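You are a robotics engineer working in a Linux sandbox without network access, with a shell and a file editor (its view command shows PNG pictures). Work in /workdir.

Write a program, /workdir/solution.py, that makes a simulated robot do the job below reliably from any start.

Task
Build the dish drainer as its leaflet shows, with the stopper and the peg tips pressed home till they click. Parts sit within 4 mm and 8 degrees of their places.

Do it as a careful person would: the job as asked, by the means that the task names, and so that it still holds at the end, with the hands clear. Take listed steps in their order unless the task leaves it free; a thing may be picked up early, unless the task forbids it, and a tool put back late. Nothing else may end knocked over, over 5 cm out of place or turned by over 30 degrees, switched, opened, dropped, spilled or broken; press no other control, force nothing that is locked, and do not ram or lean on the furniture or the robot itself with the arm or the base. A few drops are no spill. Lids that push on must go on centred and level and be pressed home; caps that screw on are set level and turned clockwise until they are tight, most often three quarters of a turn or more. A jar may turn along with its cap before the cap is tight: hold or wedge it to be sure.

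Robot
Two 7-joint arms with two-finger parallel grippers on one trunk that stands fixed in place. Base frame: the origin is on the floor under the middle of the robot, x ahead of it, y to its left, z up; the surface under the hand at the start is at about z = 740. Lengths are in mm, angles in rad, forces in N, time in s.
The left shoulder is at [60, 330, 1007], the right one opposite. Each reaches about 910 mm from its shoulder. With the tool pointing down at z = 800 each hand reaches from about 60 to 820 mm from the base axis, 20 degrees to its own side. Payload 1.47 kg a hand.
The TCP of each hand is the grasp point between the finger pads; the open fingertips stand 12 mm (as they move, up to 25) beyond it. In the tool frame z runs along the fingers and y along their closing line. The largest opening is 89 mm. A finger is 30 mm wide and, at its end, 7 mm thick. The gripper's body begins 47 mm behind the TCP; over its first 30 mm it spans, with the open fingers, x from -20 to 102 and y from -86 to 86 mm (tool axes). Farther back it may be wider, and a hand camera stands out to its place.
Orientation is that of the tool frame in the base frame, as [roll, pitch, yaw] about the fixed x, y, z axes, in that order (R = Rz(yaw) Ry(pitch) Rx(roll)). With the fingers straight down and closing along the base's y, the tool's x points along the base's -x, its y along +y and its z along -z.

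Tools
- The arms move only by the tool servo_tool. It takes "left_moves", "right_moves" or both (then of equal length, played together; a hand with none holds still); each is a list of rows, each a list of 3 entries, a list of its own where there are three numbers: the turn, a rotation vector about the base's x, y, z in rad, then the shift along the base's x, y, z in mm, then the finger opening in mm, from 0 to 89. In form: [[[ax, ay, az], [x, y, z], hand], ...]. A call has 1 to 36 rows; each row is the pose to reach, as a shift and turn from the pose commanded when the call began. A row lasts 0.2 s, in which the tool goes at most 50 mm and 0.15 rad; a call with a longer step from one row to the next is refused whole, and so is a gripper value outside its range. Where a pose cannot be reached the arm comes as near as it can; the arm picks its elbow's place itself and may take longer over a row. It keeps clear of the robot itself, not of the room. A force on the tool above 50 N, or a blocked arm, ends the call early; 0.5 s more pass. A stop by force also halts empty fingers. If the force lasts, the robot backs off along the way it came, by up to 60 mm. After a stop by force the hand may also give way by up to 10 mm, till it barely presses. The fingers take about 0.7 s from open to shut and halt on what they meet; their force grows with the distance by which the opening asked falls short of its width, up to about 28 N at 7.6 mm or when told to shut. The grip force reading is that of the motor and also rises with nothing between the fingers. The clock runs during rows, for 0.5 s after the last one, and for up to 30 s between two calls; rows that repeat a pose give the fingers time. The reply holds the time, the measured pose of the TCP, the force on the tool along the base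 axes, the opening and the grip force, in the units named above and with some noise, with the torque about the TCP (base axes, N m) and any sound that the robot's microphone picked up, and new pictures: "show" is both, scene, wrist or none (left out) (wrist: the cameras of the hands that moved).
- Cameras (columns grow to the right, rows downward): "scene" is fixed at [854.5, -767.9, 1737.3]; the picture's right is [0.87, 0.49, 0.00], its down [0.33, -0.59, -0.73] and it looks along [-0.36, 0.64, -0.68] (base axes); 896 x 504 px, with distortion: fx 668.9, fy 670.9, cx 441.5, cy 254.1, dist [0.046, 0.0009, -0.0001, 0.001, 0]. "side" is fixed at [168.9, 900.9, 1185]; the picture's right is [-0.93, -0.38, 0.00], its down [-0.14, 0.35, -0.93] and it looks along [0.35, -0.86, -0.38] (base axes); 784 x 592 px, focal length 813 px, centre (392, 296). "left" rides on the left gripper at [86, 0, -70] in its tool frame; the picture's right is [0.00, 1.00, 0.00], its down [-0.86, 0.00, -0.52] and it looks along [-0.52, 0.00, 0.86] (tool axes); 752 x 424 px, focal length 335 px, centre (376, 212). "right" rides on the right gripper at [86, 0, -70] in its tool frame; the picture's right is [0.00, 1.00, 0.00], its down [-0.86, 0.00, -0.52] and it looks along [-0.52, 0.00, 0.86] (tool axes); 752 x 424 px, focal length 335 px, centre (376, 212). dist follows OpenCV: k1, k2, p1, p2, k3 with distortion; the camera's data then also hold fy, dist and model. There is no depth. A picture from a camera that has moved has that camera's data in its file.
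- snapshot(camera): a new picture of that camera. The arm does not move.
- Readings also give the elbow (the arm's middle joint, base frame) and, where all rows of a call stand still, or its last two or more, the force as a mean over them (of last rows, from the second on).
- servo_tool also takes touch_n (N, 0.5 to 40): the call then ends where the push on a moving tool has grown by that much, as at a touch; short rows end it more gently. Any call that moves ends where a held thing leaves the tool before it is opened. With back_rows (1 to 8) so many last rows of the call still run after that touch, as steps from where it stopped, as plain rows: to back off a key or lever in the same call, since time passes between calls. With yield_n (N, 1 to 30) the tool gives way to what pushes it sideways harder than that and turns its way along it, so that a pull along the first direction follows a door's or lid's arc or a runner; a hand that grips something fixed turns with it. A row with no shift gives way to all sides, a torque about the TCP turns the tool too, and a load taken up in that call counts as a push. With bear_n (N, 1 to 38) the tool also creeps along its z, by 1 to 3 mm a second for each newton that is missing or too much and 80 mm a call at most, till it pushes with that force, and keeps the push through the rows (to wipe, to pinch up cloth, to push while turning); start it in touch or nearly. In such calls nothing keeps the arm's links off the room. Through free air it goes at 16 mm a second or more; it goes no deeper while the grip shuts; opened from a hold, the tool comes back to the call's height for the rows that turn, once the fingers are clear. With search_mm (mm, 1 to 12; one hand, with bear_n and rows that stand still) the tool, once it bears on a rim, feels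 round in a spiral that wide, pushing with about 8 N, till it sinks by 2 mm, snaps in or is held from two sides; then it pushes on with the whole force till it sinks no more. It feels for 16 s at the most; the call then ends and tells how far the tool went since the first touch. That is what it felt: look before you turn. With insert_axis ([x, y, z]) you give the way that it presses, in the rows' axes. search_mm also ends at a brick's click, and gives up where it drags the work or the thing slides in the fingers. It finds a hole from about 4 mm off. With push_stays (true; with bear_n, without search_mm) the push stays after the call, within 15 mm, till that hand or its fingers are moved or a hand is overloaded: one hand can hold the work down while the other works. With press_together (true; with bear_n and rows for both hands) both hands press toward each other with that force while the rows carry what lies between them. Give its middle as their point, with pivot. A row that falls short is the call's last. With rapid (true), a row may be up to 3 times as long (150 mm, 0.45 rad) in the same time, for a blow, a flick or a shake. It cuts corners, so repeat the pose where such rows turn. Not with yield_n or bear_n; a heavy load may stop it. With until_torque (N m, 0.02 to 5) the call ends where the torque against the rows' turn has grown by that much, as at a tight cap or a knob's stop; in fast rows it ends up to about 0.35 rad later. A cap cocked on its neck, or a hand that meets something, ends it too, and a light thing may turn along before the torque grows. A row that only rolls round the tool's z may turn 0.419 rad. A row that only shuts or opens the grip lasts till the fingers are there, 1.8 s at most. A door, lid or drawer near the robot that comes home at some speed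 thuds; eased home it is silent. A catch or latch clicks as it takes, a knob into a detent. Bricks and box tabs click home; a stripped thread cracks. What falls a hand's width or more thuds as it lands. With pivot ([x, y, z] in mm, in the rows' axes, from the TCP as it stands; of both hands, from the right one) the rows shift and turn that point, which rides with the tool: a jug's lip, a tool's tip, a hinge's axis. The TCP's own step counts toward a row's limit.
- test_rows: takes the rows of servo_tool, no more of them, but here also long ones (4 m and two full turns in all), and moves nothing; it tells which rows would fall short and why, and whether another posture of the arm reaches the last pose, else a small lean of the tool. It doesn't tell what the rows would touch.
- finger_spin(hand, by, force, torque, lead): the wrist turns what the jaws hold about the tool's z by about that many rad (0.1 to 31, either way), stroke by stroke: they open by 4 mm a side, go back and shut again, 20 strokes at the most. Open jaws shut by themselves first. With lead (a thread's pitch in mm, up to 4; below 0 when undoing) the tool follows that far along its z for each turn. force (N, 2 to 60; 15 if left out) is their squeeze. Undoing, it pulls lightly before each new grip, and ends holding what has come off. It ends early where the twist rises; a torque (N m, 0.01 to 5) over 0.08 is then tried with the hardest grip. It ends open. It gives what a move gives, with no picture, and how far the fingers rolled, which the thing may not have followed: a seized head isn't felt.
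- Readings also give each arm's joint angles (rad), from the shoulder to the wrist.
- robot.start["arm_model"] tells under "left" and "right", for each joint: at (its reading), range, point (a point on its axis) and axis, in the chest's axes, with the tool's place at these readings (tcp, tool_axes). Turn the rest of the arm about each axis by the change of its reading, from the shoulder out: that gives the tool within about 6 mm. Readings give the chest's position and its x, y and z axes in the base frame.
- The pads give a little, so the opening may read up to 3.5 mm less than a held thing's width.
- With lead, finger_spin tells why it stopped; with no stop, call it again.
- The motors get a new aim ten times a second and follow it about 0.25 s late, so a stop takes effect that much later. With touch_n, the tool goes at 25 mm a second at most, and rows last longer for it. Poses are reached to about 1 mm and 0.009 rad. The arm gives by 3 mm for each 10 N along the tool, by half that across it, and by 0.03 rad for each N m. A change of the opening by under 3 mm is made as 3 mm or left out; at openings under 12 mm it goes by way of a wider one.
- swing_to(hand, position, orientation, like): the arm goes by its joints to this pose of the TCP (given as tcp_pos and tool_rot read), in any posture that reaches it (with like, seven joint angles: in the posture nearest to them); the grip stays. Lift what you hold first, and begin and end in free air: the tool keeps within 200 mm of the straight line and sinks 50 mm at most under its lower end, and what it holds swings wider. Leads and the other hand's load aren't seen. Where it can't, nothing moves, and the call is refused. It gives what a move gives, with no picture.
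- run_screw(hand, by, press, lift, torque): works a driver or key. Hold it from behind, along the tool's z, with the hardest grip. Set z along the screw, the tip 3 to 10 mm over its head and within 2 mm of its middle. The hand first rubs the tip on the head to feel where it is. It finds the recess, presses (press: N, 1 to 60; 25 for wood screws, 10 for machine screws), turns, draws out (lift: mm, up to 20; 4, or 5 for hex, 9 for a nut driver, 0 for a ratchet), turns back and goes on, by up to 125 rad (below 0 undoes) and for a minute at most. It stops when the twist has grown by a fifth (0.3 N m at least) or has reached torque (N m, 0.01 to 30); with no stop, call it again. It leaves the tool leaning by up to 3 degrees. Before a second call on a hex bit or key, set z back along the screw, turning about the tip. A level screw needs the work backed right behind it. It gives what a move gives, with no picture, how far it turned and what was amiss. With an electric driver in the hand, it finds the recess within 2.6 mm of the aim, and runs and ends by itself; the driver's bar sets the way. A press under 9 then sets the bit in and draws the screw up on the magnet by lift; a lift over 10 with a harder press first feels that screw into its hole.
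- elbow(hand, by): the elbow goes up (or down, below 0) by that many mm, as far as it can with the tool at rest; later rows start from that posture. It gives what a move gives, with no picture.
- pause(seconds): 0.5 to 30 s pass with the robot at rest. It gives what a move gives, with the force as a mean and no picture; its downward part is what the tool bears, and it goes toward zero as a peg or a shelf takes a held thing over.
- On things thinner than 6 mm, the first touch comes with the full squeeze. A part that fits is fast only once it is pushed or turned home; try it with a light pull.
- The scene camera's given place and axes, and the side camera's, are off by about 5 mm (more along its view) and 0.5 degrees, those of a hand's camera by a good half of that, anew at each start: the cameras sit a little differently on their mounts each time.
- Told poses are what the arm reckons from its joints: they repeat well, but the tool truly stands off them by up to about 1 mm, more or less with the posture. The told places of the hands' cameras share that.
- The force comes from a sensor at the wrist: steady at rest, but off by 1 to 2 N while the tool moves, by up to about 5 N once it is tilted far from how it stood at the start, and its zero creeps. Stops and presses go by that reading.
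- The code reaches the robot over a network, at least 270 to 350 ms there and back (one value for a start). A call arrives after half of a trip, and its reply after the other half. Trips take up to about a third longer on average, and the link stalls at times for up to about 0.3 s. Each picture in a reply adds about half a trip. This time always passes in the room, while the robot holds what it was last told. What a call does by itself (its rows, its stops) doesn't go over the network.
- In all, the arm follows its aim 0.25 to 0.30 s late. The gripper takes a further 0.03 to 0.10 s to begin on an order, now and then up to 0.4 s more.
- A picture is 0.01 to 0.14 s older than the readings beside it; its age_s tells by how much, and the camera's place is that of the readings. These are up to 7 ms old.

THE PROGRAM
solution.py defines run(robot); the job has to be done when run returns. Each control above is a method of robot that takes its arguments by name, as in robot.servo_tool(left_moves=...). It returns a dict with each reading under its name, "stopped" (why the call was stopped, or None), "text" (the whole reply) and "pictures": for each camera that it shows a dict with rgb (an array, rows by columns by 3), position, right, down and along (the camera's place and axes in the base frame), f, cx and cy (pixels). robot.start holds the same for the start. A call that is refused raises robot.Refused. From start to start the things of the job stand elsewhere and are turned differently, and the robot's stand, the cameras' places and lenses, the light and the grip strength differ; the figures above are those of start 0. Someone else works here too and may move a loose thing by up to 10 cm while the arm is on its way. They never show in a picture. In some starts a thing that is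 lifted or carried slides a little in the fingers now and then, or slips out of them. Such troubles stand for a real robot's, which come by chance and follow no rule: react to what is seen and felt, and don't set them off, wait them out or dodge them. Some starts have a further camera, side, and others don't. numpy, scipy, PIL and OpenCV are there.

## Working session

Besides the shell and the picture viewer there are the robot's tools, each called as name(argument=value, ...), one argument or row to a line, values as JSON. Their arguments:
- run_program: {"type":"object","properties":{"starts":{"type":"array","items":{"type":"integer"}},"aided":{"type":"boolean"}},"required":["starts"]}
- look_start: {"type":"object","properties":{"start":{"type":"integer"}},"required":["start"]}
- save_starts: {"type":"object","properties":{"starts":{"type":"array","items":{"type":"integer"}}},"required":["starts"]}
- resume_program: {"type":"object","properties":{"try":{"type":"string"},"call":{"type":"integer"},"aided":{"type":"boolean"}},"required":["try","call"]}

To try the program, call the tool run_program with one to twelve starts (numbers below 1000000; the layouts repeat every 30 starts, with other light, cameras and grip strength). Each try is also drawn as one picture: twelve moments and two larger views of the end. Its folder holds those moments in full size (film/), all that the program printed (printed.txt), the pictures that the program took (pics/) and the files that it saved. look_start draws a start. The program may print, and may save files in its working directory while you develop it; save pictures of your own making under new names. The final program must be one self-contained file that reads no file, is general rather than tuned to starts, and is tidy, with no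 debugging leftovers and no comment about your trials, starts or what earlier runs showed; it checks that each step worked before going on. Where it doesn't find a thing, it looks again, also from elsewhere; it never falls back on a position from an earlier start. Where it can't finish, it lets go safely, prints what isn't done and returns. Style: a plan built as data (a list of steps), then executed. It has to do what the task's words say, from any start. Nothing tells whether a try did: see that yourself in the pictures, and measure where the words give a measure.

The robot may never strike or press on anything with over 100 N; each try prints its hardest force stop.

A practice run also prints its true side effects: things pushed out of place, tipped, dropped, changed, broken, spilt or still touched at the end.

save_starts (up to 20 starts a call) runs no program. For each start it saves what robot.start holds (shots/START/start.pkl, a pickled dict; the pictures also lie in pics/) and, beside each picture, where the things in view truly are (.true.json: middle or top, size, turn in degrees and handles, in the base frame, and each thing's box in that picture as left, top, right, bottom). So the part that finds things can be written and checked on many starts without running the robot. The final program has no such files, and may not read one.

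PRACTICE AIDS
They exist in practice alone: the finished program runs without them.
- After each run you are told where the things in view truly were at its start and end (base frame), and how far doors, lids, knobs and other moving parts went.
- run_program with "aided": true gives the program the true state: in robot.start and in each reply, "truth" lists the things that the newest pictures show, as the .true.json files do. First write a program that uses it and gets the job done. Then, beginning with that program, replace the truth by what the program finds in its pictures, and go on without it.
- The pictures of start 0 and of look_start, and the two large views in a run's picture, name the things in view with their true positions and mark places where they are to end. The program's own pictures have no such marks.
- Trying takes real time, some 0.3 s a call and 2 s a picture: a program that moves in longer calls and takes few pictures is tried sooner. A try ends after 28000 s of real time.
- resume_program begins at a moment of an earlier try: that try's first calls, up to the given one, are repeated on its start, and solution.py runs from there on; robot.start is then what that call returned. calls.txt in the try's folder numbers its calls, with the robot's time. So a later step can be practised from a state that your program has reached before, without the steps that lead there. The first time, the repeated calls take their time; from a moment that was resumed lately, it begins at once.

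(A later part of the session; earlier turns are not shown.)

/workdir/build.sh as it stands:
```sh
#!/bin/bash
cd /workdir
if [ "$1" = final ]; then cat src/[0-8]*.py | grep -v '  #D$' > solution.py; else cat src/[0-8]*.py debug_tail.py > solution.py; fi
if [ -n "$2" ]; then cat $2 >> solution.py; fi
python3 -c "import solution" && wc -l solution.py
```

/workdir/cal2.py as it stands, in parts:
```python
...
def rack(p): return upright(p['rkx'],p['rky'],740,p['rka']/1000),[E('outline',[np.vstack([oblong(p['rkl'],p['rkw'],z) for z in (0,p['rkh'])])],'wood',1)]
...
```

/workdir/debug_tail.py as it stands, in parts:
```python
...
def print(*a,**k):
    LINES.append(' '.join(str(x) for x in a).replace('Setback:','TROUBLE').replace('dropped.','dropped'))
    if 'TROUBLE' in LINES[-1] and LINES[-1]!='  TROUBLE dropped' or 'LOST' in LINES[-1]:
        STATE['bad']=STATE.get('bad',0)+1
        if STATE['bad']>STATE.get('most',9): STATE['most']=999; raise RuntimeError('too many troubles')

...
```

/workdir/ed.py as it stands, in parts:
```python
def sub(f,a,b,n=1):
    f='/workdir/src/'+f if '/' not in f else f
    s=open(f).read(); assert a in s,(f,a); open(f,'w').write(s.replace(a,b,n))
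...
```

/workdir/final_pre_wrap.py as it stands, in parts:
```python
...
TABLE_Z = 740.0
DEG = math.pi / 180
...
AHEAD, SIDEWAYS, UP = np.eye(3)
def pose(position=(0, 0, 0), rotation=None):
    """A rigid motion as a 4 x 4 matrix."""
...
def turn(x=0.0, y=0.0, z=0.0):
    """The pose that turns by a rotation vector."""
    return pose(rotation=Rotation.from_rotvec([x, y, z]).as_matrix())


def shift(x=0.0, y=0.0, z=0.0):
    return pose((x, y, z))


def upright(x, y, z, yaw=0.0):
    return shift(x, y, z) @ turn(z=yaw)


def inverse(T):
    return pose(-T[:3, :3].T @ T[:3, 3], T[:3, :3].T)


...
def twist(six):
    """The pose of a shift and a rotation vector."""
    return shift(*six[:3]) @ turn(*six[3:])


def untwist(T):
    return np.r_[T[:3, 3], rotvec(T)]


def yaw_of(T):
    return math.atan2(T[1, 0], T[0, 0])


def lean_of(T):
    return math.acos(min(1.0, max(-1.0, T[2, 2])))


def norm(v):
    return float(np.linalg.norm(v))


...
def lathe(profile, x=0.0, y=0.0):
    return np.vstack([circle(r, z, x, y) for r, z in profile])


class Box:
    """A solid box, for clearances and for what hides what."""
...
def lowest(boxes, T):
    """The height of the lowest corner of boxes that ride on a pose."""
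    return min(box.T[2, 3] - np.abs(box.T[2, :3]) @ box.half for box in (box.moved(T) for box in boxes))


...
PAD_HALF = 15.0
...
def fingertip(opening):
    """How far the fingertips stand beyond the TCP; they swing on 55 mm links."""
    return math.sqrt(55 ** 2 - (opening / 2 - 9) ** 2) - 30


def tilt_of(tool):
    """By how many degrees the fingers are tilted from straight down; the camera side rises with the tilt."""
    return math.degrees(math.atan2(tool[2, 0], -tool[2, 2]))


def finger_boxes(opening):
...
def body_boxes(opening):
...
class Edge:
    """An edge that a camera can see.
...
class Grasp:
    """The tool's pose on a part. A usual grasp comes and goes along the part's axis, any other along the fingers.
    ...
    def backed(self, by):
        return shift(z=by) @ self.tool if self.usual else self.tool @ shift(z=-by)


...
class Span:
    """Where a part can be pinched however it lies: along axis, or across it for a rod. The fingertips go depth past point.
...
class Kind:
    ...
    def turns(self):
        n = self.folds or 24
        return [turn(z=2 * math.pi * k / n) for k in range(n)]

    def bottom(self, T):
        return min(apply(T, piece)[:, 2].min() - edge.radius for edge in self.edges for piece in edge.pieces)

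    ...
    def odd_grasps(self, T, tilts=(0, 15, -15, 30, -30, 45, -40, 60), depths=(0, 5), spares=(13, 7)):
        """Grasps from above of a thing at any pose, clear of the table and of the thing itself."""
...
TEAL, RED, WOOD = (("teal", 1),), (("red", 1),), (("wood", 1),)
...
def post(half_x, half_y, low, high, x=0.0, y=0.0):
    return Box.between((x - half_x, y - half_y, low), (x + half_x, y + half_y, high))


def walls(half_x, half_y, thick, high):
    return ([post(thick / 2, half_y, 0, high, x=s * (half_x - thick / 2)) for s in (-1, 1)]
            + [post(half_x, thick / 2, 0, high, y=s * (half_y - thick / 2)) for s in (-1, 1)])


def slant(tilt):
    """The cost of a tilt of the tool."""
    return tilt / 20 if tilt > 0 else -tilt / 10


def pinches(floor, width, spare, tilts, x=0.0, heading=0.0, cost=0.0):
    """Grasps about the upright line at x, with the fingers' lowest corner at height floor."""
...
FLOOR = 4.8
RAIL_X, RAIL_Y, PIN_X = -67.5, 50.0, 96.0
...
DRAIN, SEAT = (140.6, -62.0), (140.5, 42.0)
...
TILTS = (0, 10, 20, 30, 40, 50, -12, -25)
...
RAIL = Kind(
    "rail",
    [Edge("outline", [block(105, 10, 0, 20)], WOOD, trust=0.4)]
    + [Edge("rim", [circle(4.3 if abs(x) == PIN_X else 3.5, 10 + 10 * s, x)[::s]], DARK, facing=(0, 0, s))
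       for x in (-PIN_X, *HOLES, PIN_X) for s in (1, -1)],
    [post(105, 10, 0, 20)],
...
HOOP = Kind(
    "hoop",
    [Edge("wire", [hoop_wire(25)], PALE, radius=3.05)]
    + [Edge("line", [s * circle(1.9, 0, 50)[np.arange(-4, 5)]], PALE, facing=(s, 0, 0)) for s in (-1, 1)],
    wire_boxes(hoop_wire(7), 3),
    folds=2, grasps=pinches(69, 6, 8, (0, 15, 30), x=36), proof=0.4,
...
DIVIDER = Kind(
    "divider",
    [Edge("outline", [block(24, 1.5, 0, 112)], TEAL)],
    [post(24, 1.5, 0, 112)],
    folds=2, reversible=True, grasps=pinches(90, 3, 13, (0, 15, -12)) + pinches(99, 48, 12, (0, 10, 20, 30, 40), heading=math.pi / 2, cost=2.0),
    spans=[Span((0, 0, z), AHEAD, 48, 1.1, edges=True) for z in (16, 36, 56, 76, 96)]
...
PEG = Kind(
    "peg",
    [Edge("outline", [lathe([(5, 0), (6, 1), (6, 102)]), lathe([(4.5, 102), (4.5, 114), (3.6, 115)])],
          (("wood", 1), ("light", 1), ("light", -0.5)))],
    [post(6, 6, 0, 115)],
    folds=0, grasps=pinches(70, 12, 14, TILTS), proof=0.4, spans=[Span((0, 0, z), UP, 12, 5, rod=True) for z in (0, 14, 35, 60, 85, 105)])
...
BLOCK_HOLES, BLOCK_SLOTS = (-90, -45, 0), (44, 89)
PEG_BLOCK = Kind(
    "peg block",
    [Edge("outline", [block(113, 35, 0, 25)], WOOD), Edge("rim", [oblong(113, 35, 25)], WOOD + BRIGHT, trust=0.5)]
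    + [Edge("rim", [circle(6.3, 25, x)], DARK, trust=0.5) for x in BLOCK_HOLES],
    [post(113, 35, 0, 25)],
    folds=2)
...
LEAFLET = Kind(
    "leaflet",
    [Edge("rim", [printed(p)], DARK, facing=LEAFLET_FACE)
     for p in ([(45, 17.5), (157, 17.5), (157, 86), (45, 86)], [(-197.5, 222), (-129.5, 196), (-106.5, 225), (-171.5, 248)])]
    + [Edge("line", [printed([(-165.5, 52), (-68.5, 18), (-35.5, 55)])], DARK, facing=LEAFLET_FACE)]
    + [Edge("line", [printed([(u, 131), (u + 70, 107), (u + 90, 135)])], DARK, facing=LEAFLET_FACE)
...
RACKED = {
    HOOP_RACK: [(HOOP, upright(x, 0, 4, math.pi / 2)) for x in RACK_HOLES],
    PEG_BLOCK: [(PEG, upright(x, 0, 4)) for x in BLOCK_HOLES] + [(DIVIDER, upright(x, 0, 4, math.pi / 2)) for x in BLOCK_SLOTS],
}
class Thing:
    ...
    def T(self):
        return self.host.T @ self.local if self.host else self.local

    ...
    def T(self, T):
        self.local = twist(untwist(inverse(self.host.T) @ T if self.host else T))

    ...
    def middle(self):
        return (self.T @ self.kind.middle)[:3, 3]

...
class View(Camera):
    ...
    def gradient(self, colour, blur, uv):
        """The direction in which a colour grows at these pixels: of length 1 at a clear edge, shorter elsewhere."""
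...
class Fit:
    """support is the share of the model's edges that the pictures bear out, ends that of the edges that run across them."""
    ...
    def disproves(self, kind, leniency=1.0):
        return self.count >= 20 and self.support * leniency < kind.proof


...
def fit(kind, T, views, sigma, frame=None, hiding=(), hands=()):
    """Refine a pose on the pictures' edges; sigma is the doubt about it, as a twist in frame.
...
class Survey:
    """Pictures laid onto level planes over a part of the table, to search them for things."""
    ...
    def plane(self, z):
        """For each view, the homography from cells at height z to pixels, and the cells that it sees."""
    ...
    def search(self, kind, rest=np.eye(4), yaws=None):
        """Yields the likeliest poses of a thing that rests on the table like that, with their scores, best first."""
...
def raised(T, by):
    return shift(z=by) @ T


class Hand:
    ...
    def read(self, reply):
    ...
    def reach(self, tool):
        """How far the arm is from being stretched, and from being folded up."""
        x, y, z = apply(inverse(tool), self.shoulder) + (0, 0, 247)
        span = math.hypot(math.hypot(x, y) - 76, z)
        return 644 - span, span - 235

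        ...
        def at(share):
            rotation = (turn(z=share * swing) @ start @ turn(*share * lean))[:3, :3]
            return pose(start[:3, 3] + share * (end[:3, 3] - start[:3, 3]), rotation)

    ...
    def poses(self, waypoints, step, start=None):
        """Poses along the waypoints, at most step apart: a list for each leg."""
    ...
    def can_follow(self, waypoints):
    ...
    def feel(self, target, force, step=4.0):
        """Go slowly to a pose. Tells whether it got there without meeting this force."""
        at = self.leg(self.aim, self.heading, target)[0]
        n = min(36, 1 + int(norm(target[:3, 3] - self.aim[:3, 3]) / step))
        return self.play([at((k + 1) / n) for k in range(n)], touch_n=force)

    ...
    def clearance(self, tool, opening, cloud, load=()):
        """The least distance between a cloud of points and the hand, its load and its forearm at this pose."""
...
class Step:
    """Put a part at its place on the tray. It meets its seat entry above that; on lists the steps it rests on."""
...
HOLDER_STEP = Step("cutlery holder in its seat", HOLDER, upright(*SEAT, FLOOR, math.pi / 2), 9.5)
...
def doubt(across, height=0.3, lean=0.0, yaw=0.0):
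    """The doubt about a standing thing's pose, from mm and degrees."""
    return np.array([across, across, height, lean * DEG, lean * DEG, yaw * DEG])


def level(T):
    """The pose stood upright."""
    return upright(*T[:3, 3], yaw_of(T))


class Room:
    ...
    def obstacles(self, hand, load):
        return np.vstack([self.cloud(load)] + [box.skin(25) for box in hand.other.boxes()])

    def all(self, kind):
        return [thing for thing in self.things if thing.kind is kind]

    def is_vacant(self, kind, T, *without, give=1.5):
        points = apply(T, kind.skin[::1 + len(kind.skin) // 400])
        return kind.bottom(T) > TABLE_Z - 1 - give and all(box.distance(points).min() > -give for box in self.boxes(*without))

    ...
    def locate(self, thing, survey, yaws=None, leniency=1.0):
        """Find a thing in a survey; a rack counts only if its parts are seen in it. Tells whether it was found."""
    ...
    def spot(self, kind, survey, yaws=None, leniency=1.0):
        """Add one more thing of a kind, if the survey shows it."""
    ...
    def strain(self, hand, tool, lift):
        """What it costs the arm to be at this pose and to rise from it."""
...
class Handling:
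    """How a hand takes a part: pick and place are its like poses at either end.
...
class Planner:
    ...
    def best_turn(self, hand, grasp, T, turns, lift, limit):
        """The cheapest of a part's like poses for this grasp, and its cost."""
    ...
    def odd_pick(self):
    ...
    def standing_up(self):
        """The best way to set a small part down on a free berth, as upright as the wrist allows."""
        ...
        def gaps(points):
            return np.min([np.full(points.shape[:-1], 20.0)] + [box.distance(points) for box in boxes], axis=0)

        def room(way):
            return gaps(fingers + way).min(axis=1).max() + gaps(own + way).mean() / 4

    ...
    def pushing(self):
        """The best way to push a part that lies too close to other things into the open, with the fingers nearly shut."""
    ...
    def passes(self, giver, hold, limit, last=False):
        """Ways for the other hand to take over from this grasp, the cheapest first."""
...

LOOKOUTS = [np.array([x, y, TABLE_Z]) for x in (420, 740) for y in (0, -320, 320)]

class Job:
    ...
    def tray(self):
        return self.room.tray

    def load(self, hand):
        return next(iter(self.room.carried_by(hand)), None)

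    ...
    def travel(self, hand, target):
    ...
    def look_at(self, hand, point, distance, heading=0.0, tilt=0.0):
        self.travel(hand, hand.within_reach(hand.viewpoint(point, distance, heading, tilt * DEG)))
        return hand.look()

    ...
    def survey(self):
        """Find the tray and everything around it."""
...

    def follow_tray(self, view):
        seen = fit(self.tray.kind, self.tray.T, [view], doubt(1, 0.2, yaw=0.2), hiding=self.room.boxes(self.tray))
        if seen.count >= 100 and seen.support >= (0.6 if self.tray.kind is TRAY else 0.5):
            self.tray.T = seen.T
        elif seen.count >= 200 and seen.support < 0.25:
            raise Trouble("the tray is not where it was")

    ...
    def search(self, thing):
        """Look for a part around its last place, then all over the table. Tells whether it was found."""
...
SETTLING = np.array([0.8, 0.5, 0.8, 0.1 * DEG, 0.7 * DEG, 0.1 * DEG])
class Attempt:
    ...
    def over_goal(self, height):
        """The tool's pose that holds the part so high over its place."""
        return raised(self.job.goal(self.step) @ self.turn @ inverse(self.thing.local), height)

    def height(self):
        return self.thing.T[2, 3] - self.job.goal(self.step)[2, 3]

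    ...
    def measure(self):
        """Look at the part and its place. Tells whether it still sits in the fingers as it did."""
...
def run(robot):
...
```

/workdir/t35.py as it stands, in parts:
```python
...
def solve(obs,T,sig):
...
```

```bash
cd /workdir; cat > wrap.py <<'EOF'
import re
spec = r'''
@20_parts 76
    """Where a part can be pinched however it lies: along axis, or across it for a rod.
@20_parts 78
    The fingertips go depth past point; below 0 that is a shallow pinch, for want of room.
    The edges of a plate can also be pinched somewhat askew.
@20_parts 88
        """Yields the ways to pinch a part at this pose: a frame with y along the closing line, width and depth."""
@20_parts 95
            faces = [np.cross(closing, axis)] if self.rod else [f for f in T[:3, :3].T if abs(f @ closing) < 0.5]
@20_parts 100
                    yield (frame @ turn(x=-askew), self.width * math.cos(askew),
                           self.depth + self.width / 2 * abs(math.sin(askew)))
@20_parts 154
                    grasps.append(replace(grasp, tool=inverse(T) @ tool, cost=grasp.cost + slant(tilt_of(tool)) / 3,
                                          usual=False))
@20_parts 165
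                       for grasp in pinches(floor, width, np.ptp(across) + spare - width, (0, 25, 45),
                                            cost=floor + 10 - spare)]
@20_parts 254
    walls(180, 110, 5, 21) + [post(180, 110, 0, FLOOR), post(13, 13, 0, 10, *DRAIN)]
    + [wall.moved(shift(*SEAT)) for wall in walls(32, 58, 3.4, 13)]
@20_parts 260
    [Edge("outline", [lathe([(8, 0), (8.7, 5.5)]), lathe([(13, 5.5), (13, 8.6)]),
                      lathe([(7, 8.6), (7, 22), (5.6, 23.4)])], RED)],
@20_parts 271
    folds=2, reversible=True,
    grasps=sum((pinches(4, 20, 14, (0, 15, 30, -15), x=x, cost=abs(x) / 15) for x in (0, -30, 30)), []),
@20_parts 302
    folds=2, reversible=True,
    grasps=pinches(90, 3, 13, (0, 15, -12)) + pinches(99, 48, 12, (0, 10, 20, 30, 40), heading=math.pi / 2, cost=2.0),
@20_parts 311
    folds=0, grasps=pinches(70, 12, 14, TILTS), proof=0.4,
    spans=[Span((0, 0, z), UP, 12, 5, rod=True) for z in (0, 14, 35, 60, 85, 105)])
@20_parts 342
     for p in ([(45, 17.5), (157, 17.5), (157, 86), (45, 86)],
               [(-197.5, 222), (-129.5, 196), (-106.5, 225), (-171.5, 248)])]
@20_parts 346
    [Box(turn(x=60 * DEG) @ shift(0, 150, -4), (212, 158, 6)), post(150, 75, 0, 110, y=140),
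     post(212, 100, 0, 4, y=100)],
@20_parts 351
    PEG_BLOCK: [(PEG, upright(x, 0, 4)) for x in BLOCK_HOLES]
    + [(DIVIDER, upright(x, 0, 4, math.pi / 2)) for x in BLOCK_SLOTS],
@30_vision 36
            order = np.arange(len(uv))[::-1]
            if edge.style == "outline":
                order = cv2.convexHull(uv, returnPoints=False)[:, 0]
@30_vision 69
        own = finger_boxes(hand.opening) + body_boxes(hand.opening)[:1]
        self.blinds = [box.moved(hand.T) for box in own] + hand.other.boxes()
@30_vision 117
        rise = np.max([image - np.maximum(np.roll(image, step, (0, 1)), np.roll(image, -step, (0, 1)))
                       for step in steps], axis=0)
@30_vision 168
    """support is the share of the model's edges that the pictures bear out, ends that of the crosswise ones."""
@30_vision 246
            change = np.linalg.solve(J.T @ (J * weight[:, None]) + np.diag(doubt ** -2),
                                     J.T @ (weight * miss) - x / doubt ** 2)
@30_vision 253
    return Fit(frame @ twist(x[:6]) @ inverse(frame) @ T, borne.sum() / trust.sum(),
               borne @ across / (trust @ across + 1e-9), len(miss))
@30_vision 284
                laid = self.laid(cv2.GaussianBlur(image, (0, 0), 1.0), homography)
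                dx, dy = np.gradient(cv2.GaussianBlur(laid, (0, 0), 0.8))
@30_vision 286
                scale = np.sqrt(dx ** 2 + dy ** 2 + (2 * least) ** 2)
                total = total + seen * self.laid(view.open, homography) * (dx + 1j * dy) / scale
@30_vision 292
        """The likeliest poses of a bent white wire that may lie any way, best first, outside the known boxes."""
@30_vision 295
            seen = [(cv2.resize(np.float32(seen), size) > 0.99, self.laid(view.ridges, homography))
                    for view, homography, seen in self.plane(z)]
@30_vision 311
        cells, feet = ((traces - origin) / self.cell).T, traces[:, [0, -1]].mean(axis=1)
        scores = ndimage.map_coordinates(ndimage.maximum_filter(volume, 2) ** 2, cells, order=1).mean(axis=0)
@30_vision 316
            scores[np.linalg.norm(feet - feet[best], axis=1) < 10] = 0
@30_vision 350
                cells = np.rint(where.real / self.cell).astype(int), np.rint(where.imag / self.cell).astype(int)
                np.add.at(stencil, cells, normals)
@40_hand 30
        self.chest = pose(start["chest position"], np.transpose(start["chest axes"]))
        self.model = start["arm_model"][name]
@40_hand 148
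        off = untwist(inverse(target) @ self.T)
        return norm(off[:3]) < 4 * slack and norm(off[3:]) < 0.04 * min(slack, 2)
@50_plan 16
RAIL_STEPS = tuple(Step(f"rail {k + 1} on its pins", RAIL, upright(RAIL_X, y, FLOOR), 14)
                   for k, y in enumerate((RAIL_Y, -RAIL_Y)))
@50_plan 20
DIVIDER_STEPS = tuple(Step(f"divider {k + 1} in the holder", DIVIDER,
                           HOLDER_STEP.place @ upright(x, 0, 4.3, math.pi / 2), 96, (HOLDER_STEP,))
@60_room 18
    """The known things, the hands' poses that went badly, and the berths: where loose parts stood on the table."""
@60_room 37
        return (kind.bottom(T) > TABLE_Z - 1 - give
                and all(box.distance(points).min() > -give for box in self.boxes(*without)))
@60_room 66
            return np.mean([fit(part.kind, T @ part.local, survey.views, doubt(1, lean=1), hiding=hiding).support
                            for part in parts])
@60_room 94
        searches += [([view], [raised(rest, lift) for rest in rests])
                     for lift in (0, 30) for view in views[:2] if kind is not HOOP]
@60_room 97
            hints = [hint for T in poses for hint in islice(survey.search(kind, T), 3)
                     if self.is_vacant(kind, hint[1], give=7)]
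@60_room 116
                    yaws = yaw_of(thing.T) + np.arange(-35, 35) * DEG if thing.kind.folds == 1 else None
                    self.locate(thing, survey, yaws)
@60_room 135
        shunned = sum(5 for other, T in self.shunned
                      if other is hand and norm(untwist(inverse(T) @ tool) / (40, 40, 40, 0.5, 0.5, 0.5)) < 1)
@60_room 137
        stretched = max(0, 40 - ease) / 15 + max(0, -hand.reach(raised(tool, lift + 90))[0]) / 30
        return (spin / 1.3) ** 2 + stretched + across + shunned
@60_room 140
        """Ways between two points, first those that keep off the tray, where a fallen part is hard to get at."""
@60_room 143
        ways = [[start, *corners, (end[0], side * (110 + wide), end[2]), end]
                for wide, side, n in product((35, 15), (1, -1), range(3))
@60_room 158
            yield [pose(point, line[int(far / (run[-1] + 1) * len(line))][:3, :3])
                   for point, far in zip(points[1:-1], run)] + [end]
@60_room 164
        """Waypoints from start to target: up, across and down, as low as is safe. held is the load's pose in hand."""
@60_room 189
        base = max(T[2, 3] + max(0, TABLE_Z + 60 - lowest(boxes + finger_boxes(opening), T)) for T in (start, target))
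@65_choice 35
        jaws = Box.between((-PAD_HALF, -grasp.opening / 2, -20),
                           (PAD_HALF, grasp.opening / 2, fingertip(grasp.width) - 3))
@65_choice 65
        options = [usual, self.odd_pick(), self.standing_up(), self.pushing()]
        return min(filter(None, options), key=by_cost, default=None)
@65_choice 70
            cost, pick = self.best_turn(hand, grasp, level(self.thing.T), self.kind.turns(), self.kind.lift(grasp),
                                        limit - grasp.cost)
@65_choice 111
            floor = min(kind.bottom(T), lowest(finger_boxes(grasp.width), tool),
                        lowest(body_boxes(grasp.opening), tool) - 6)
@65_choice 112
            toppling = (8 if grasp.rough else lean_of(T) / DEG / 5) + (kind.bottom(T) - floor) / 2
            cost = option.cost + 10 + slant(tilt) / 3 + toppling
@65_choice 124
        """For each way in which the part is free to slide: the room gained for the fingers, the heading and how far."""
@65_choice 142
                outward = middle[0] + far * ahead[0] < min(middle[0] - 5, berths[:, 0].min())
                if outward or (gaps(clear + far * ahead) < -1.5).any():
@65_choice 150
        """The best way to push a part that lies too close to others into the open, with the fingers nearly shut."""
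@65_choice 160
                cost = max(self.room.strain(hand, shift(*share * way) @ tool, 40) for share in (0, 1))
@65_choice 161
                grasp = Grasp(inverse(thing.T) @ tool, opening, opening, 0, usual=False)
                options.append(Handling(cost + (height - heights[0]) / 4, hand, grasp, pose(), way=way))
@65_choice 165
                if (hand.clearance(tool, opening, own) > 1
                        and all(hand.clearance(T, opening, self.cloud) > 0.3 for T in tools)):
@65_choice 166
                    detour = 60 if gain < 4 else 45 if kind.small else 20
                    return replace(option, cost=option.cost + detour + 10 * thing.pushes)
@65_choice 180
            options += [Handling(grasp.cost + 8, hand, grasp, pose())
                        for grasp in kind.odd_grasps(lying, (0, 30, -30), [6], [13])]
@65_choice 198
                backs = self.passes(option.hand, option.grasp, limit - cost, last=True)
                cost += backs[0].cost if backs else math.inf
@65_choice 209
            tools = [(taker.other, giving)]
            tools += [(taker, giving @ held @ handling.pick @ grasp.backed(by)) for by in (0, 60)]
@65_choice 218
        """The easiest pose before the chest for a giving hand, and its cost; the grasps are in the part's frame."""
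@65_choice 221
        axes = np.c_[normal, np.cross(giving[:3, 2], normal), giving[:3, 2]]
        between = pose((giving[:3, 3] + taking[:3, 3]) / 2, axes)
@65_choice 228
            cost = sum(self.room.strain(hand, tool, 0) + 3 * tool[2, 1] ** 4 + max(0, -tool[2, 0])
                       for hand, tool in tools)
@70_job 40
        cloud = self.room.obstacles(hand, load)
        boxes = [box.moved(load.local) for box in load.kind.solids] if load else []
@70_job 43
            clear = all(hand.clearance(T, hand.asked, cloud, boxes) > 5 for T in hand.poses([step], 10)[0])
            if clear and hand.can_follow([step]):
@70_job 60
        gap = hand.clearance(target, max(hand.opening, hand.asked), self.room.obstacles(hand, load))
        if min(hand.reach(target)) < 0 or gap < margin:
@70_job 103
            views += [self.look_at(hand, (x, y * hand.side, TABLE_Z), distance, heading * DEG, tilt)
@70_job 104
                      for hand in self.hands for x, y, distance, tilt in OVERVIEWS]
@70_job 113
        room.spot(LEAFLET, Survey(views, behind - (130, 230), behind + (260, 230)),
                  yaw_of(self.tray.T) + np.arange(-30, 30, 1.0) * DEG)
@70_job 153
        """The other hand's picture of a point at a hand, along its closing line, as a list; empty if there is none."""
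@70_job 155
        stances = (0, -20), (180, 80)
        for distance, side, angle, (about, tilt) in product((320, 390, 460), (1, -1), (50, 75, 120), stances):
@70_job 161
                seen = self.fit_tray(view, doubt(1.5, 0.5, yaw=0.3))
@70_job 187
        seats = [(rack, rack.T @ half @ local) for rack in room.things
                 for k, local in RACKED.get(rack.kind, ()) if k is kind for half in rack.kind.turns()]
@70_job 188
@70_job 190
        sigma = doubt(0.7, 3, 1.5, 0.5 * bool(kind.folds))
        fits = [(fit(kind, T, views, sigma, hiding=room.boxes()), host) for host, T in seats
@70_job 253
        """The parts still to be placed: first those fallen onto the tray, then those that stand, then the rest."""
@70_job 360
        widest = grasp.opening - 2 if grasp.rough else grasp.width + 1.5
        return max(grasp.width - 4.5, 1.2) < self.hand.opening < widest
@70_job 382
            moved = norm(untwist(inverse(before) @ thing.T) / doubt(5, 5, 5, 3.5)) > 1
            gone = moved or seen.disproves(kind, 1.7 if kind.small else 1)
@70_job 426
        guesses = [pinch @ turn(*axis * angle * DEG) @ inverse(pinch) @ before
                   for axis in (AHEAD, SIDEWAYS) for angle in range(-42, 43, 6)]
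@70_job 440
            hold = replace(self.grasp, tool=inverse(thing.local))
            for handling in planner.passes(hand, hold, 2 * planner.LIMIT, last)[:5]:
@70_job 445
                taking = [thing.T @ handling.pick @ handling.grasp.backed(by) for by in (60, 0)]
                if arrived and hand.other.can_follow(taking):
@70_job 452
        hiding = self.room.boxes(self.thing)
        midway, loose = (fit(self.kind, T, [view], SETTLING * (1, play, 1, 1, 1, 1), self.hand.T, hiding)
@70_job 481
        best = max(fits, key=lambda f: f.support + f.ends / 2
                   - norm(untwist(inverse(frame) @ f.T @ inverse(gripped)) / SETTLING) / 400)
@70_job 487
        self.held, self.seen_as = thing.local, inverse(hand.T) @ alone.T
        self.least_ends = min(self.least_ends, 0.6 * alone.ends)
@70_job 493
        short = shift(-back * math.cos(heading), -back * math.sin(heading))
        self.job.travel(self.hand, short @ self.over_goal(entry + 25))
@70_job 494
        if not self.measure():
            return False
        return (self.hand.feel(self.over_goal(entry + 3), 3) or self.height() < entry + 5) and self.measure()
@70_job 550
        back = hand.aim @ inverse(self.grasp.tool) @ self.grasp.backed(self.lift + 15)
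        if self.upright:
            back = raised(hand.aim, self.lift)
'''
edits={}
cur=None
for l in spec.split('\n')[1:-1]:
    m=re.match(r'@(\w+) (\d+)$',l)
    if m: cur=edits.setdefault(m[1],{}).setdefault(int(m[2]),[])
    else: cur.append(l)
for f,e in edits.items():
    L=open(f'src_bak_045/{f}.py').read().split('\n')
    out=[]
    for i,l in enumerate(L,1): out+=e.get(i,[l])
    open(f'src/{f}.py','w').write('\n'.join(out))
from ed import sub
sub('70_job','''    def follow_tray(self, view):
        seen = fit(self.tray.kind, self.tray.T, [view], doubt(1, 0.2, yaw=0.2), hiding=self.room.boxes(self.tray))
''','''    def fit_tray(self, view, sigma):
        return fit(self.tray.kind, self.tray.T, [view], sigma, hiding=self.room.boxes(self.tray))

    def follow_tray(self, view):
        seen = self.fit_tray(view, doubt(1, 0.2, yaw=0.2))
''')
sub('70_job','''LOOKOUTS = [''','''OVERVIEWS = (400, 370, 400, 31), (400, 150, 400, 31), (700, 130, 430, 51), (700, 340, 430, 51)  # x, y, distance, tilt
LOOKOUTS = [''')
EOF
cat ed.py; python3 wrap.py; awk 'length>120 && $0 !~ /#D$/ {print FILENAME":"FNR": "$0}' src/*.py; ./build.sh final; diff final_pre_wrap.py solution.py | grep -c '^>' ; sed -n 74,82p src/20_parts.py; sed -n '/def recognise/,/return found.is_sure/p' src/70_job.py
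```

```text
def sub(f,a,b,n=1):
    f='/workdir/src/'+f if '/' not in f else f
    s=open(f).read(); assert a in s,(f,a); open(f,'w').write(s.replace(a,b,n))
def cut(f,a,b,new):
    f='/workdir/src/'+f if '/' not in f else f
    s=open(f).read(); i=s.index(a); j=s.index(b,i) if b else len(s); open(f,'w').write(s[:i]+new+s[j:])
2245 solution.py
156
@dataclass
class Span:
    """Where a part can be pinched however it lies: along axis, or across it for a rod.

    The fingertips go depth past point; below 0 that is a shallow pinch, for want of room.
    The edges of a plate can also be pinched somewhat askew.
    """
    point: tuple
    axis: tuple
    def recognise(self, thing, views):
        """Look for a part in the free places of the racks and of the tray. Tells whether it is in one."""
        room, kind = self.room, thing.kind
        seats = [(rack, rack.T @ half @ local) for rack in room.things
                 for k, local in RACKED.get(rack.kind, ()) if k is kind for half in rack.kind.turns()]
        seats += [(self.tray, self.goal(step)) for step in PLAN if step.kind is kind and step not in self.placed]
        sigma = doubt(0.7, 3, 1.5, 0.5 * bool(kind.folds))
        fits = [(fit(kind, T, views, sigma, hiding=room.boxes()), host) for host, T in seats
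                if all(norm(other.T[:3, 3] - T[:3, 3]) > 10 for other in room.all(kind))]
        found, host = max(fits, key=lambda pair: pair[0].merit(), default=(Fit(thing.T), None))
        if found.is_sure():
            thing.attach(host)
            thing.T = found.T
        return found.is_sure()Traceback (most recent call last):
  File "/workdir/wrap.py", line 259, in <module>
    sub('70_job','''    def follow_tray(self, view):
    ~~~^^^^^^^^^^^^^^^^^^^^^^^^^^^^^^^^^^^^^^^^^^^^^
            seen = fit(self.tray.kind, self.tray.T, [view], doubt(1, 0.2, yaw=0.2), hiding=self.room.boxes(self.tray))
            ^^^^^^^^^^^^^^^^^^^^^^^^^^^^^^^^^^^^^^^^^^^^^^^^^^^^^^^^^^^^^^^^^^^^^^^^^^^^^^^^^^^^^^^^^^^^^^^^^^^^^^^^^^
    ...<4 lines>...
            seen = self.fit_tray(view, doubt(1, 0.2, yaw=0.2))
            ^^^^^^^^^^^^^^^^^^^^^^^^^^^^^^^^^^^^^^^^^^^^^^^^^^
    ''')
    ^^^^
  File "/workdir/ed.py", line 3, in sub
    s=open(f).read(); assert a in s,(f,a); open(f,'w').write(s.replace(a,b,n))
      ~~~~^^^
FileNotFoundError: [Errno 2] No such file or directory: '/workdir/src/70_job'
```

```bash
cd /workdir; sed -i "s/sub('70_job',/sub('70_job.py',/" wrap.py; python3 wrap.py; awk 'length>120 && $0 !~ /#D$/ {print FILENAME":"FNR": "$0}' src/*.py; ./build.sh final; cat > chk.py <<'EOF'
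import ast,builtins,sys,symtable
src=open('solution.py').read()
import solution
# undefined globals and unused names
names=set(dir(solution))|set(dir(builtins))
used=set()
def walk(t):
    for s in t.get_symbols():
        if s.is_global() and s.is_referenced():
            used.add(s.get_name())
            if s.get_name() not in names: print('undefined',s.get_name(),t.get_name())
        if t.get_type()=='function' and s.is_local() and not s.is_referenced() and not s.get_name().startswith(('_','.')) and not any(c.lookup(s.get_name()).is_free() for c in t.get_children() if s.get_name() in c.get_identifiers()): print('unused local',s.get_name(),t.get_name())
    for c in t.get_children(): walk(c)
walk(symtable.symtable(src,'s','exec'))
tree=ast.parse(src)
attrs={n.attr for n in ast.walk(tree) if isinstance(n,ast.Attribute) and isinstance(n.ctx,ast.Load)}
loads={n.id for n in ast.walk(tree) if isinstance(n,ast.Name) and isinstance(n.ctx,ast.Load)}
print('unused globals',[n for n in dir(solution) if n not in loads and not n.startswith('__')])
print('unused methods',[f.name for c in tree.body if isinstance(c,ast.ClassDef) for f in c.body if isinstance(f,ast.FunctionDef) and f.name not in attrs and not f.name.startswith('__')])
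print('unused attrs',{n.attr for n in ast.walk(tree) if isinstance(n,ast.Attribute) and isinstance(n.ctx,ast.Store)}-attrs)
EOF
python3 chk.py; ./build.sh; cat ev.sh
```

```text
2249 solution.py
undefined k top
undefined y top
undefined x top
undefined p top
undefined wall top
undefined z top
undefined s top
undefined axis top
undefined dx top
undefined u top
unused local x lathe
unused local y lathe
unused local step skin
unused local over rough_grasps
unused local half_x block
unused local half_y block
unused local corner block
unused local half_x walls
unused local half_y walls
unused local thick walls
unused local high walls
unused local radius wire_boxes
unused local T boxes
unused local hull trace
unused local sunk samples
unused local size wires
unused local at poses
unused local start rows
unused local at feel
unused local near clearance
unused local without boxes
unused local without cloud
unused local kind all
unused local host carried_by
unused local sigma sightings
unused local hiding sightings
unused local T fullness
unused local hiding fullness
unused local views settle
unused local hiding settle
unused local sigma settle
unused local share settle
unused local survey hunches
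unused local lift hunches
unused local held route
unused local drop lowered
unused local T best_turn
unused local cost takings
unused local place takings
unused local held lowered
unused local grasp lowered
unused local heading survey
unused local hand circle_tray
unused local middle circle_tray
unused local views recognise
unused local sigma recognise
unused local view measure_odd
unused local pinch measure_odd
unused local aside measure_afresh
unused local hiding measure_afresh
unused local sigma measure_afresh
unused globals []
unused methods []
unused attrs set()
2347 solution.py
#!/bin/bash
# events of tries, terse
for d in /workdir/runs/$1; do echo "== ${d##*/}"; grep -v '^ *File\|^ *~\|^ *\^\|^    [a-z]\| fit \|probe\|touch at\|gripped\|found \|mount\|pressed\|tier\|rests\|audit\|usual\|heard: snap\|^$\|  tray \|inspected' $d/out.txt | sed 's/  */ /g; s/ \(on\|in\) \(its\|the\) .*//; s/would fall short: row [0-9, ]*(row [0-9]*://; s/(1 is at the shoulder); short.*//; s/TROUBLE dropped//; s/afresh.*/af/; s/STOP: stopped in row [0-9]* ([a-z ]*)://; s/; the commanded.*//; s/; short by.*//; s/^\([a-z][a-z]\)[a-z]* \([0-9]\)$/\1\2/' | cut -c1-${2:-100} | tr '\n' '|' | cut -c1-${3:-3500}; echo; done
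```

run_program(
  starts=[60,61,62,63,64,65],
)

```text
start 60: the program ran to its end; ended at 1302 s after 645 calls; force stops 0; side effects: none; picture: runs/046_start60/film.png
truly, at the start (base frame, mm): bamboo rail middle [284.0, 254.0, 750.0], turned -93.0 degrees; bamboo rail middle [275.0, -55.0, 750.0], turned -104.0 degrees; plate hoop middle [405.0, 379.0, 794.0], turned 4.0 degrees; plate hoop middle [441.0, 381.0, 794.0], turned 4.0 degrees; plate hoop middle [477.0, 384.0, 794.0], turned 4.0 degrees; plate hoop middle [513.0, 386.0, 794.0], turned 4.0 degrees; plate hoop middle [549.0, 389.0, 794.0], turned 4.0 degrees; plate hoop middle [585.0, 392.0, 794.0], turned 4.0 degrees; glass peg middle [485.0, -259.0, 801.0], turned 93.0 degrees; glass peg middle [440.0, -262.0, 801.0], turned 93.0 degrees; glass peg middle [395.0, -264.0, 801.0], turned 93.0 degrees; cream cutlery holder middle [502.0, -124.0, 790.0], turned -109.0 degrees; divider middle [529.0, -257.0, 800.0], turned -87.0 degrees; divider middle [574.0, -255.0, 800.0], turned -87.0 degrees; peg tip middle [358.0, -327.0, 750.0], turned -158.0 degrees; peg tip middle [359.0, -154.0, 750.0], turned -176.0 degrees
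truly, at the end (base frame, mm): bamboo rail middle [402.0, 182.0, 755.0], turned -90.0 degrees; bamboo rail middle [502.0, 182.0, 755.0], turned -90.0 degrees; plate hoop middle [452.0, 254.0, 795.0], turned -90.0 degrees; plate hoop middle [452.0, 226.0, 795.0], turned -90.0 degrees; plate hoop middle [451.0, 196.0, 795.0], turned -90.0 degrees; plate hoop middle [452.0, 169.0, 795.0], turned -90.0 degrees; plate hoop middle [451.0, 136.0, 795.0], turned -90.0 degrees; plate hoop middle [451.0, 107.0, 795.0], turned -90.0 degrees; glass peg middle [380.0, 40.0, 802.0], turned 138.0 degrees; glass peg middle [452.0, 40.0, 802.0], turned 134.0 degrees; glass peg middle [523.0, 40.0, 802.0], turned 141.0 degrees; cream cutlery holder middle [494.0, -26.0, 795.0], turned -90.0 degrees; divider middle [513.0, -26.0, 805.0], turned -90.0 degrees; divider middle [477.0, -26.0, 805.0], turned -90.0 degrees; peg tip middle [523.0, 40.0, 858.0], turned 177.0 degrees; peg tip middle [452.0, 40.0, 858.0], turned 167.0 degrees
 cpu 173.1 calls 645 undone [] 1 troubles

start 61: the program ran to its end; ended at 1132 s after 592 calls; force stops 0; side effects: none; picture: runs/046_start61/film.png
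truly, at the start (base frame, mm): bamboo rail middle [334.0, 241.0, 750.0], turned -107.0 degrees; bamboo rail middle [316.0, -30.0, 750.0], turned -95.0 degrees; plate hoop middle [446.0, 374.0, 794.0], turned -9.0 degrees; plate hoop middle [482.0, 368.0, 794.0], turned -9.0 degrees; plate hoop middle [517.0, 362.0, 794.0], turned -9.0 degrees; plate hoop middle [553.0, 356.0, 794.0], turned -9.0 degrees; plate hoop middle [588.0, 351.0, 794.0], turned -9.0 degrees; plate hoop middle [624.0, 345.0, 794.0], turned -9.0 degrees; glass peg middle [531.0, -304.0, 801.0], turned 87.0 degrees; glass peg middle [486.0, -301.0, 801.0], turned 87.0 degrees; glass peg middle [441.0, -299.0, 801.0], turned 87.0 degrees; cream cutlery holder middle [584.0, -199.0, 790.0], turned 91.0 degrees; divider middle [575.0, -306.0, 800.0], turned -93.0 degrees; divider middle [619.0, -309.0, 800.0], turned -93.0 degrees; peg tip middle [319.0, -197.0, 750.0], turned 26.0 degrees; peg tip middle [286.0, -350.0, 750.0], turned -61.0 degrees
truly, at the end (base frame, mm): bamboo rail middle [452.0, 133.0, 755.0], turned -90.0 degrees; bamboo rail middle [552.0, 132.0, 755.0], turned -90.0 degrees; plate hoop middle [501.0, 205.0, 795.0], turned -90.0 degrees; plate hoop middle [502.0, 177.0, 795.0], turned -90.0 degrees; plate hoop middle [502.0, 147.0, 795.0], turned -90.0 degrees; plate hoop middle [502.0, 118.0, 795.0], turned -90.0 degrees; plate hoop middle [502.0, 89.0, 795.0], turned -90.0 degrees; plate hoop middle [502.0, 58.0, 795.0], turned -90.0 degrees; glass peg middle [430.0, -10.0, 802.0], turned 139.0 degrees; glass peg middle [502.0, -10.0, 802.0], turned 154.0 degrees; glass peg middle [574.0, -9.0, 802.0], turned 134.0 degrees; cream cutlery holder middle [545.0,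 -75.0, 795.0], turned 90.0 degrees; divider middle [563.0, -75.0, 805.0], turned -90.0 degrees; divider middle [527.0, -76.0, 805.0], turned -90.0 degrees; peg tip middle [502.0, -10.0, 858.0], turned 0.0 degrees; peg tip middle [574.0, -9.0, 858.0], turned 13.0 degrees
 cpu 118.4 calls 592 undone [] 0 troubles

start 62: the program ran to its end; ended at 1535 s after 752 calls; force stops 0; side effects: none; picture: runs/046_start62/film.png
truly, at the start (base frame, mm): bamboo rail middle [323.0, 164.0, 750.0], turned -78.0 degrees; bamboo rail middle [357.0, -245.0, 750.0], turned -179.0 degrees; plate hoop middle [453.0, 264.0, 794.0], turned -8.0 degrees; plate hoop middle [489.0, 259.0, 794.0], turned -8.0 degrees; plate hoop middle [525.0, 254.0, 794.0], turned -8.0 degrees; plate hoop middle [560.0, 249.0, 794.0], turned -8.0 degrees; plate hoop middle [596.0, 244.0, 794.0], turned -8.0 degrees; plate hoop middle [632.0, 239.0, 794.0], turned -8.0 degrees; glass peg middle [510.0, -365.0, 801.0], turned 89.0 degrees; glass peg middle [465.0, -364.0, 801.0], turned 89.0 degrees; glass peg middle [420.0, -363.0, 801.0], turned 89.0 degrees; cream cutlery holder middle [600.0, -275.0, 790.0], turned -88.0 degrees; divider middle [554.0, -366.0, 800.0], turned -91.0 degrees; divider middle [599.0, -368.0, 800.0], turned -91.0 degrees; peg tip middle [316.0, -167.0, 750.0], turned -88.0 degrees; peg tip middle [345.0, -413.0, 750.0], turned -132.0 degrees
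truly, at the end (base frame, mm): bamboo rail middle [552.0, 33.0, 755.0], turned -90.0 degrees; bamboo rail middle [452.0, 33.0, 755.0], turned -90.0 degrees; plate hoop middle [501.0, 105.0, 795.0], turned 90.0 degrees; plate hoop middle [502.0, 74.0, 795.0], turned 90.0 degrees; plate hoop middle [502.0, 47.0, 795.0], turned 90.0 degrees; plate hoop middle [502.0, 19.0, 795.0], turned 90.0 degrees; plate hoop middle [502.0, -10.0, 795.0], turned 90.0 degrees; plate hoop middle [502.0, -39.0, 795.0], turned 90.0 degrees; glass peg middle [430.0, -110.0, 802.0], turned 118.0 degrees; glass peg middle [502.0, -110.0, 802.0], turned 147.0 degrees; glass peg middle [574.0, -110.0, 802.0], turned 149.0 degrees; cream cutlery holder middle [545.0, -176.0, 795.0], turned -90.0 degrees; divider middle [563.0, -176.0, 805.0], turned 90.0 degrees; divider middle [527.0, -177.0, 805.0], turned 91.0 degrees; peg tip middle [430.0, -110.0, 858.0], turned -90.0 degrees; peg tip middle [574.0, -110.0, 858.0], turned -119.0 degrees
 cpu 127.2 calls 752 undone [] 2 troubles

start 63: the program ran to its end; ended at 1162 s after 578 calls; force stops 0; side effects: none; picture: runs/046_start63/film.png
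truly, at the start (base frame, mm): bamboo rail middle [358.0, 226.0, 750.0], turned -86.0 degrees; bamboo rail middle [301.0, -114.0, 750.0], turned -96.0 degrees; plate hoop middle [417.0, 323.0, 794.0], turned -1.0 degrees; plate hoop middle [453.0, 323.0, 794.0], turned -1.0 degrees; plate hoop middle [489.0, 322.0, 794.0], turned -1.0 degrees; plate hoop middle [525.0, 322.0, 794.0], turned -1.0 degrees; plate hoop middle [561.0, 321.0, 794.0], turned -1.0 degrees; plate hoop middle [597.0, 321.0, 794.0], turned -1.0 degrees; glass peg middle [428.0, -337.0, 801.0], turned 93.0 degrees; glass peg middle [383.0, -339.0, 801.0], turned 93.0 degrees; glass peg middle [338.0, -341.0, 801.0], turned 93.0 degrees; cream cutlery holder middle [600.0, -214.0, 790.0], turned -86.0 degrees; divider middle [472.0, -335.0, 800.0], turned -87.0 degrees; divider middle [517.0, -333.0, 800.0], turned -87.0 degrees; peg tip middle [321.0, 62.0, 750.0], turned 133.0 degrees; peg tip middle [375.0, -434.0, 750.0], turned -83.0 degrees
truly, at the end (base frame, mm): bamboo rail middle [452.0, 82.0, 755.0], turned -90.0 degrees; bamboo rail middle [552.0, 82.0, 755.0], turned -90.0 degrees; plate hoop middle [502.0, 152.0, 795.0], turned 90.0 degrees; plate hoop middle [502.0, 122.0, 795.0], turned 90.0 degrees; plate hoop middle [502.0, 99.0, 795.0], turned 90.0 degrees; plate hoop middle [503.0, 68.0, 795.0], turned 90.0 degrees; plate hoop middle [502.0, 39.0, 795.0], turned 90.0 degrees; plate hoop middle [503.0, 10.0, 795.0], turned 90.0 degrees; glass peg middle [430.0, -60.0, 802.0], turned 122.0 degrees; glass peg middle [502.0, -60.0, 802.0], turned 155.0 degrees; glass peg middle [574.0, -60.0, 802.0], turned 134.0 degrees; cream cutlery holder middle [545.0, -125.0, 795.0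], turned -90.0 degrees; divider middle [564.0, -126.0, 805.0], turned 90.0 degrees; divider middle [527.0, -126.0, 805.0], turned 90.0 degrees; peg tip middle [574.0, -60.0, 858.0], turned 73.0 degrees; peg tip middle [502.0, -60.0, 858.0], turned -61.0 degrees
 cpu 131.4 calls 578 undone [] 0 troubles

start 64: the program ran to its end; ended at 2092 s after 983 calls; force stops 0; side effects: none; picture: runs/046_start64/film.png
truly, at the start (base frame, mm): bamboo rail middle [462.0, 273.0, 750.0], turned -76.0 degrees; bamboo rail middle [493.0, -40.0, 750.0], turned 81.0 degrees; plate hoop middle [577.0, 331.0, 794.0], turned 7.0 degrees; plate hoop middle [613.0, 336.0, 794.0], turned 7.0 degrees; plate hoop middle [649.0, 341.0, 794.0], turned 7.0 degrees; plate hoop middle [684.0, 345.0, 794.0], turned 7.0 degrees; plate hoop middle [720.0, 350.0, 794.0], turned 7.0 degrees; plate hoop middle [756.0, 354.0, 794.0], turned 7.0 degrees; glass peg middle [655.0, -301.0, 801.0], turned 99.0 degrees; glass peg middle [611.0, -308.0, 801.0], turned 99.0 degrees; glass peg middle [567.0, -315.0, 801.0], turned 99.0 degrees; cream cutlery holder middle [677.0, -193.0, 790.0], turned -88.0 degrees; divider middle [699.0, -294.0, 800.0], turned -81.0 degrees; divider middle [743.0, -287.0, 800.0], turned -81.0 degrees; peg tip middle [425.0, -266.0, 750.0], turned -171.0 degrees; peg tip middle [849.0, -256.0, 750.0], turned -23.0 degrees
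truly, at the end (base frame, mm): bamboo rail middle [702.0, 133.0, 755.0], turned -90.0 degrees; bamboo rail middle [602.0, 132.0, 755.0], turned 90.0 degrees; plate hoop middle [651.0, 205.0, 795.0], turned 90.0 degrees; plate hoop middle [652.0, 176.0, 795.0], turned 90.0 degrees; plate hoop middle [652.0, 149.0, 795.0], turned 90.0 degrees; plate hoop middle [652.0, 118.0, 795.0], turned 90.0 degrees; plate hoop middle [652.0, 89.0, 795.0], turned 90.0 degrees; plate hoop middle [651.0, 60.0, 795.0], turned 90.0 degrees; glass peg middle [580.0, -9.0, 802.0], turned 116.0 degrees; glass peg middle [652.0, -10.0, 802.0], turned 146.0 degrees; glass peg middle [724.0, -10.0, 802.0], turned 77.0 degrees; cream cutlery holder middle [694.0, -75.0, 795.0], turned -90.0 degrees; divider middle [712.0, -76.0, 805.0], turned -91.0 degrees; divider middle [676.0, -76.0, 805.0], turned -90.0 degrees; peg tip middle [652.0, -10.0, 858.0], turned 2.0 degrees; peg tip middle [580.0, -9.0, 858.0], turned -50.0 degrees
 cpu 248.4 calls 983 undone [] 3 troubles

start 65: the program ran to its end; ended at 1056 s after 539 calls; force stops 0; side effects: none; picture: runs/046_start65/film.png
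truly, at the start (base frame, mm): bamboo rail middle [477.0, 269.0, 750.0], turned -101.0 degrees; bamboo rail middle [514.0, -111.0, 750.0], turned -90.0 degrees; plate hoop middle [595.0, 337.0, 794.0], turned -3.0 degrees; plate hoop middle [631.0, 335.0, 794.0], turned -3.0 degrees; plate hoop middle [667.0, 333.0, 794.0], turned -3.0 degrees; plate hoop middle [703.0, 331.0, 794.0], turned -3.0 degrees; plate hoop middle [739.0, 329.0, 794.0], turned -3.0 degrees; plate hoop middle [775.0, 326.0, 794.0], turned -3.0 degrees; glass peg middle [630.0, -282.0, 801.0], turned 85.0 degrees; glass peg middle [585.0, -279.0, 801.0], turned 85.0 degrees; glass peg middle [541.0, -275.0, 801.0], turned 85.0 degrees; cream cutlery holder middle [694.0, -192.0, 790.0], turned -93.0 degrees; divider middle [674.0, -286.0, 800.0], turned -95.0 degrees; divider middle [719.0, -290.0, 800.0], turned -95.0 degrees; peg tip middle [822.0, -224.0, 750.0], turned -57.0 degrees; peg tip middle [437.0, 88.0, 750.0], turned 7.0 degrees
truly, at the end (base frame, mm): bamboo rail middle [702.0, 132.0, 755.0], turned 90.0 degrees; bamboo rail middle [602.0, 133.0, 755.0], turned -90.0 degrees; plate hoop middle [652.0, 202.0, 795.0], turned -90.0 degrees; plate hoop middle [652.0, 176.0, 795.0], turned -90.0 degrees; plate hoop middle [652.0, 147.0, 795.0], turned -90.0 degrees; plate hoop middle [652.0, 118.0, 795.0], turned -90.0 degrees; plate hoop middle [652.0, 92.0, 795.0], turned 90.0 degrees; plate hoop middle [651.0, 60.0, 795.0], turned -90.0 degrees; glass peg middle [580.0, -10.0, 802.0], turned 107.0 degrees; glass peg middle [652.0, -10.0, 802.0], turned 132.0 degrees; glass peg middle [723.0, -10.0, 802.0], turned 59.0 degrees; cream cutlery holder middle [695.0, -75.0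, 795.0], turned -90.0 degrees; divider middle [712.0, -75.0, 805.0], turned -90.0 degrees; divider middle [676.0, -76.0, 805.0], turned -90.0 degrees; peg tip middle [580.0, -10.0, 858.0], turned -70.0 degrees; peg tip middle [652.0, -10.0, 858.0], turned 32.0 degrees
 cpu 95.9 calls 539 undone [] 0 troubles
```

```bash
cd /workdir; ./ev.sh '046*' 110 2500
```

```text
== 046_start60
stopper|ra1| TROUBLE the rail is not where it was.| FOUND rail [ 257. -116.5 750.2 76.3 0. ] None|ra1|ra2|ho1|ho2| af|ho3|ho4|ho5|ho6|cutlery holder| af|di1|di2|pe1|pe2|pe3|ti1|ti2|ti3|The dish drainer is built.|cpu 173.1 calls 645|

== 046_start61
stopper|ra1|ra2|ho1|ho2|ho3|ho4|ho5|ho6|cutlery holder|di1|di2|pe1|pe2|pe3|ti1|ti2|ti3|The dish drainer is built.|cpu 118.4 calls 592|

== 046_start62
stopper|ra1| #118  the held thing left the tool| TROUBLE the rail has left the fingers.| FOUND rail [553.1 32. 755.4 -89.9 0.7] tray|ra2|ho1|ho2|ho3|ho4| af|ho5|ho6|cutlery holder|di1|di2|pe1|pe2|pe3|ti1| #505  the held thing left the tool| #505 heard: thud| TROUBLE the right hand was stopped| FOUND tip [ 651.2 -120.7 748.8 -127.8 90. ] None|ti1|ti2|ti3| pick right RELAY [323.6 164.5 746.6 63.4 45. ] [-21. 0.4 5.4 179. 75. ] 26.5 142 pass| FOUND tip [322.4 162.7 750.5 -0. 0. ] None|ti3|The dish drainer is built.|cpu 127.2 calls 752|

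== 046_start63
stopper|ra1|ra2|ho1|ho2| af|ho3|ho4|ho5|ho6|cutlery holder| af|di1| af|di2|pe1|pe2|pe3|ti1|ti2|ti3|The dish drainer is built.|cpu 131.4 calls 578|

== 046_start64
stopper|ra1|ra2|ho1|ho2|ho3|ho4| af|ho5|ho6| af|cutlery holder| #321  the held thing left the tool| TROUBLE the holder does not come free.| FOUND holder [ 676.7 -192.2 789.5 2.9 0. ] None|cutlery holder|di1| af|di2| af|pe1|pe2|pe3|ti1| #575  the held thing left the tool| TROUBLE the right hand was stopped| FOUND tip [ 453.1 -103.4 748.8 -175.1 90. ] None|ti1|ti2| #681  the held thing left the tool| TROUBLE the right hand was stopped| FOUND tip [ 738.6 -215.5 749.3 31.9 90. ] None|ti2| pick left RELAY [ 462.2 273. 739.8 -133.1 0. ] [-18.2 3.2 29.2 170. 150. ] 17.4 -85 pass| FOUND tip [ 462.5 274.1 750.3 -133. 0. ] None|ti2|ti3| pick right RELAY [492.9 -40.2 745.1 33.8 30. ] [ -18. -0. 13. -120.5 90. ] 21.6 122 pass| FOUND tip [492.9 -39.5 750.8 34.2 0. ] None|ti3|The dish drainer is built.|cpu 248.4 calls 983|

== 046_start65
stopper|ra1|ra2|ho1|ho2|ho3|ho4| af|ho5|ho6|cutlery holder|di1|di2|pe1|pe2|pe3|ti1|ti2|ti3|The dish drainer is built.|cpu 95.9 calls 539|
```

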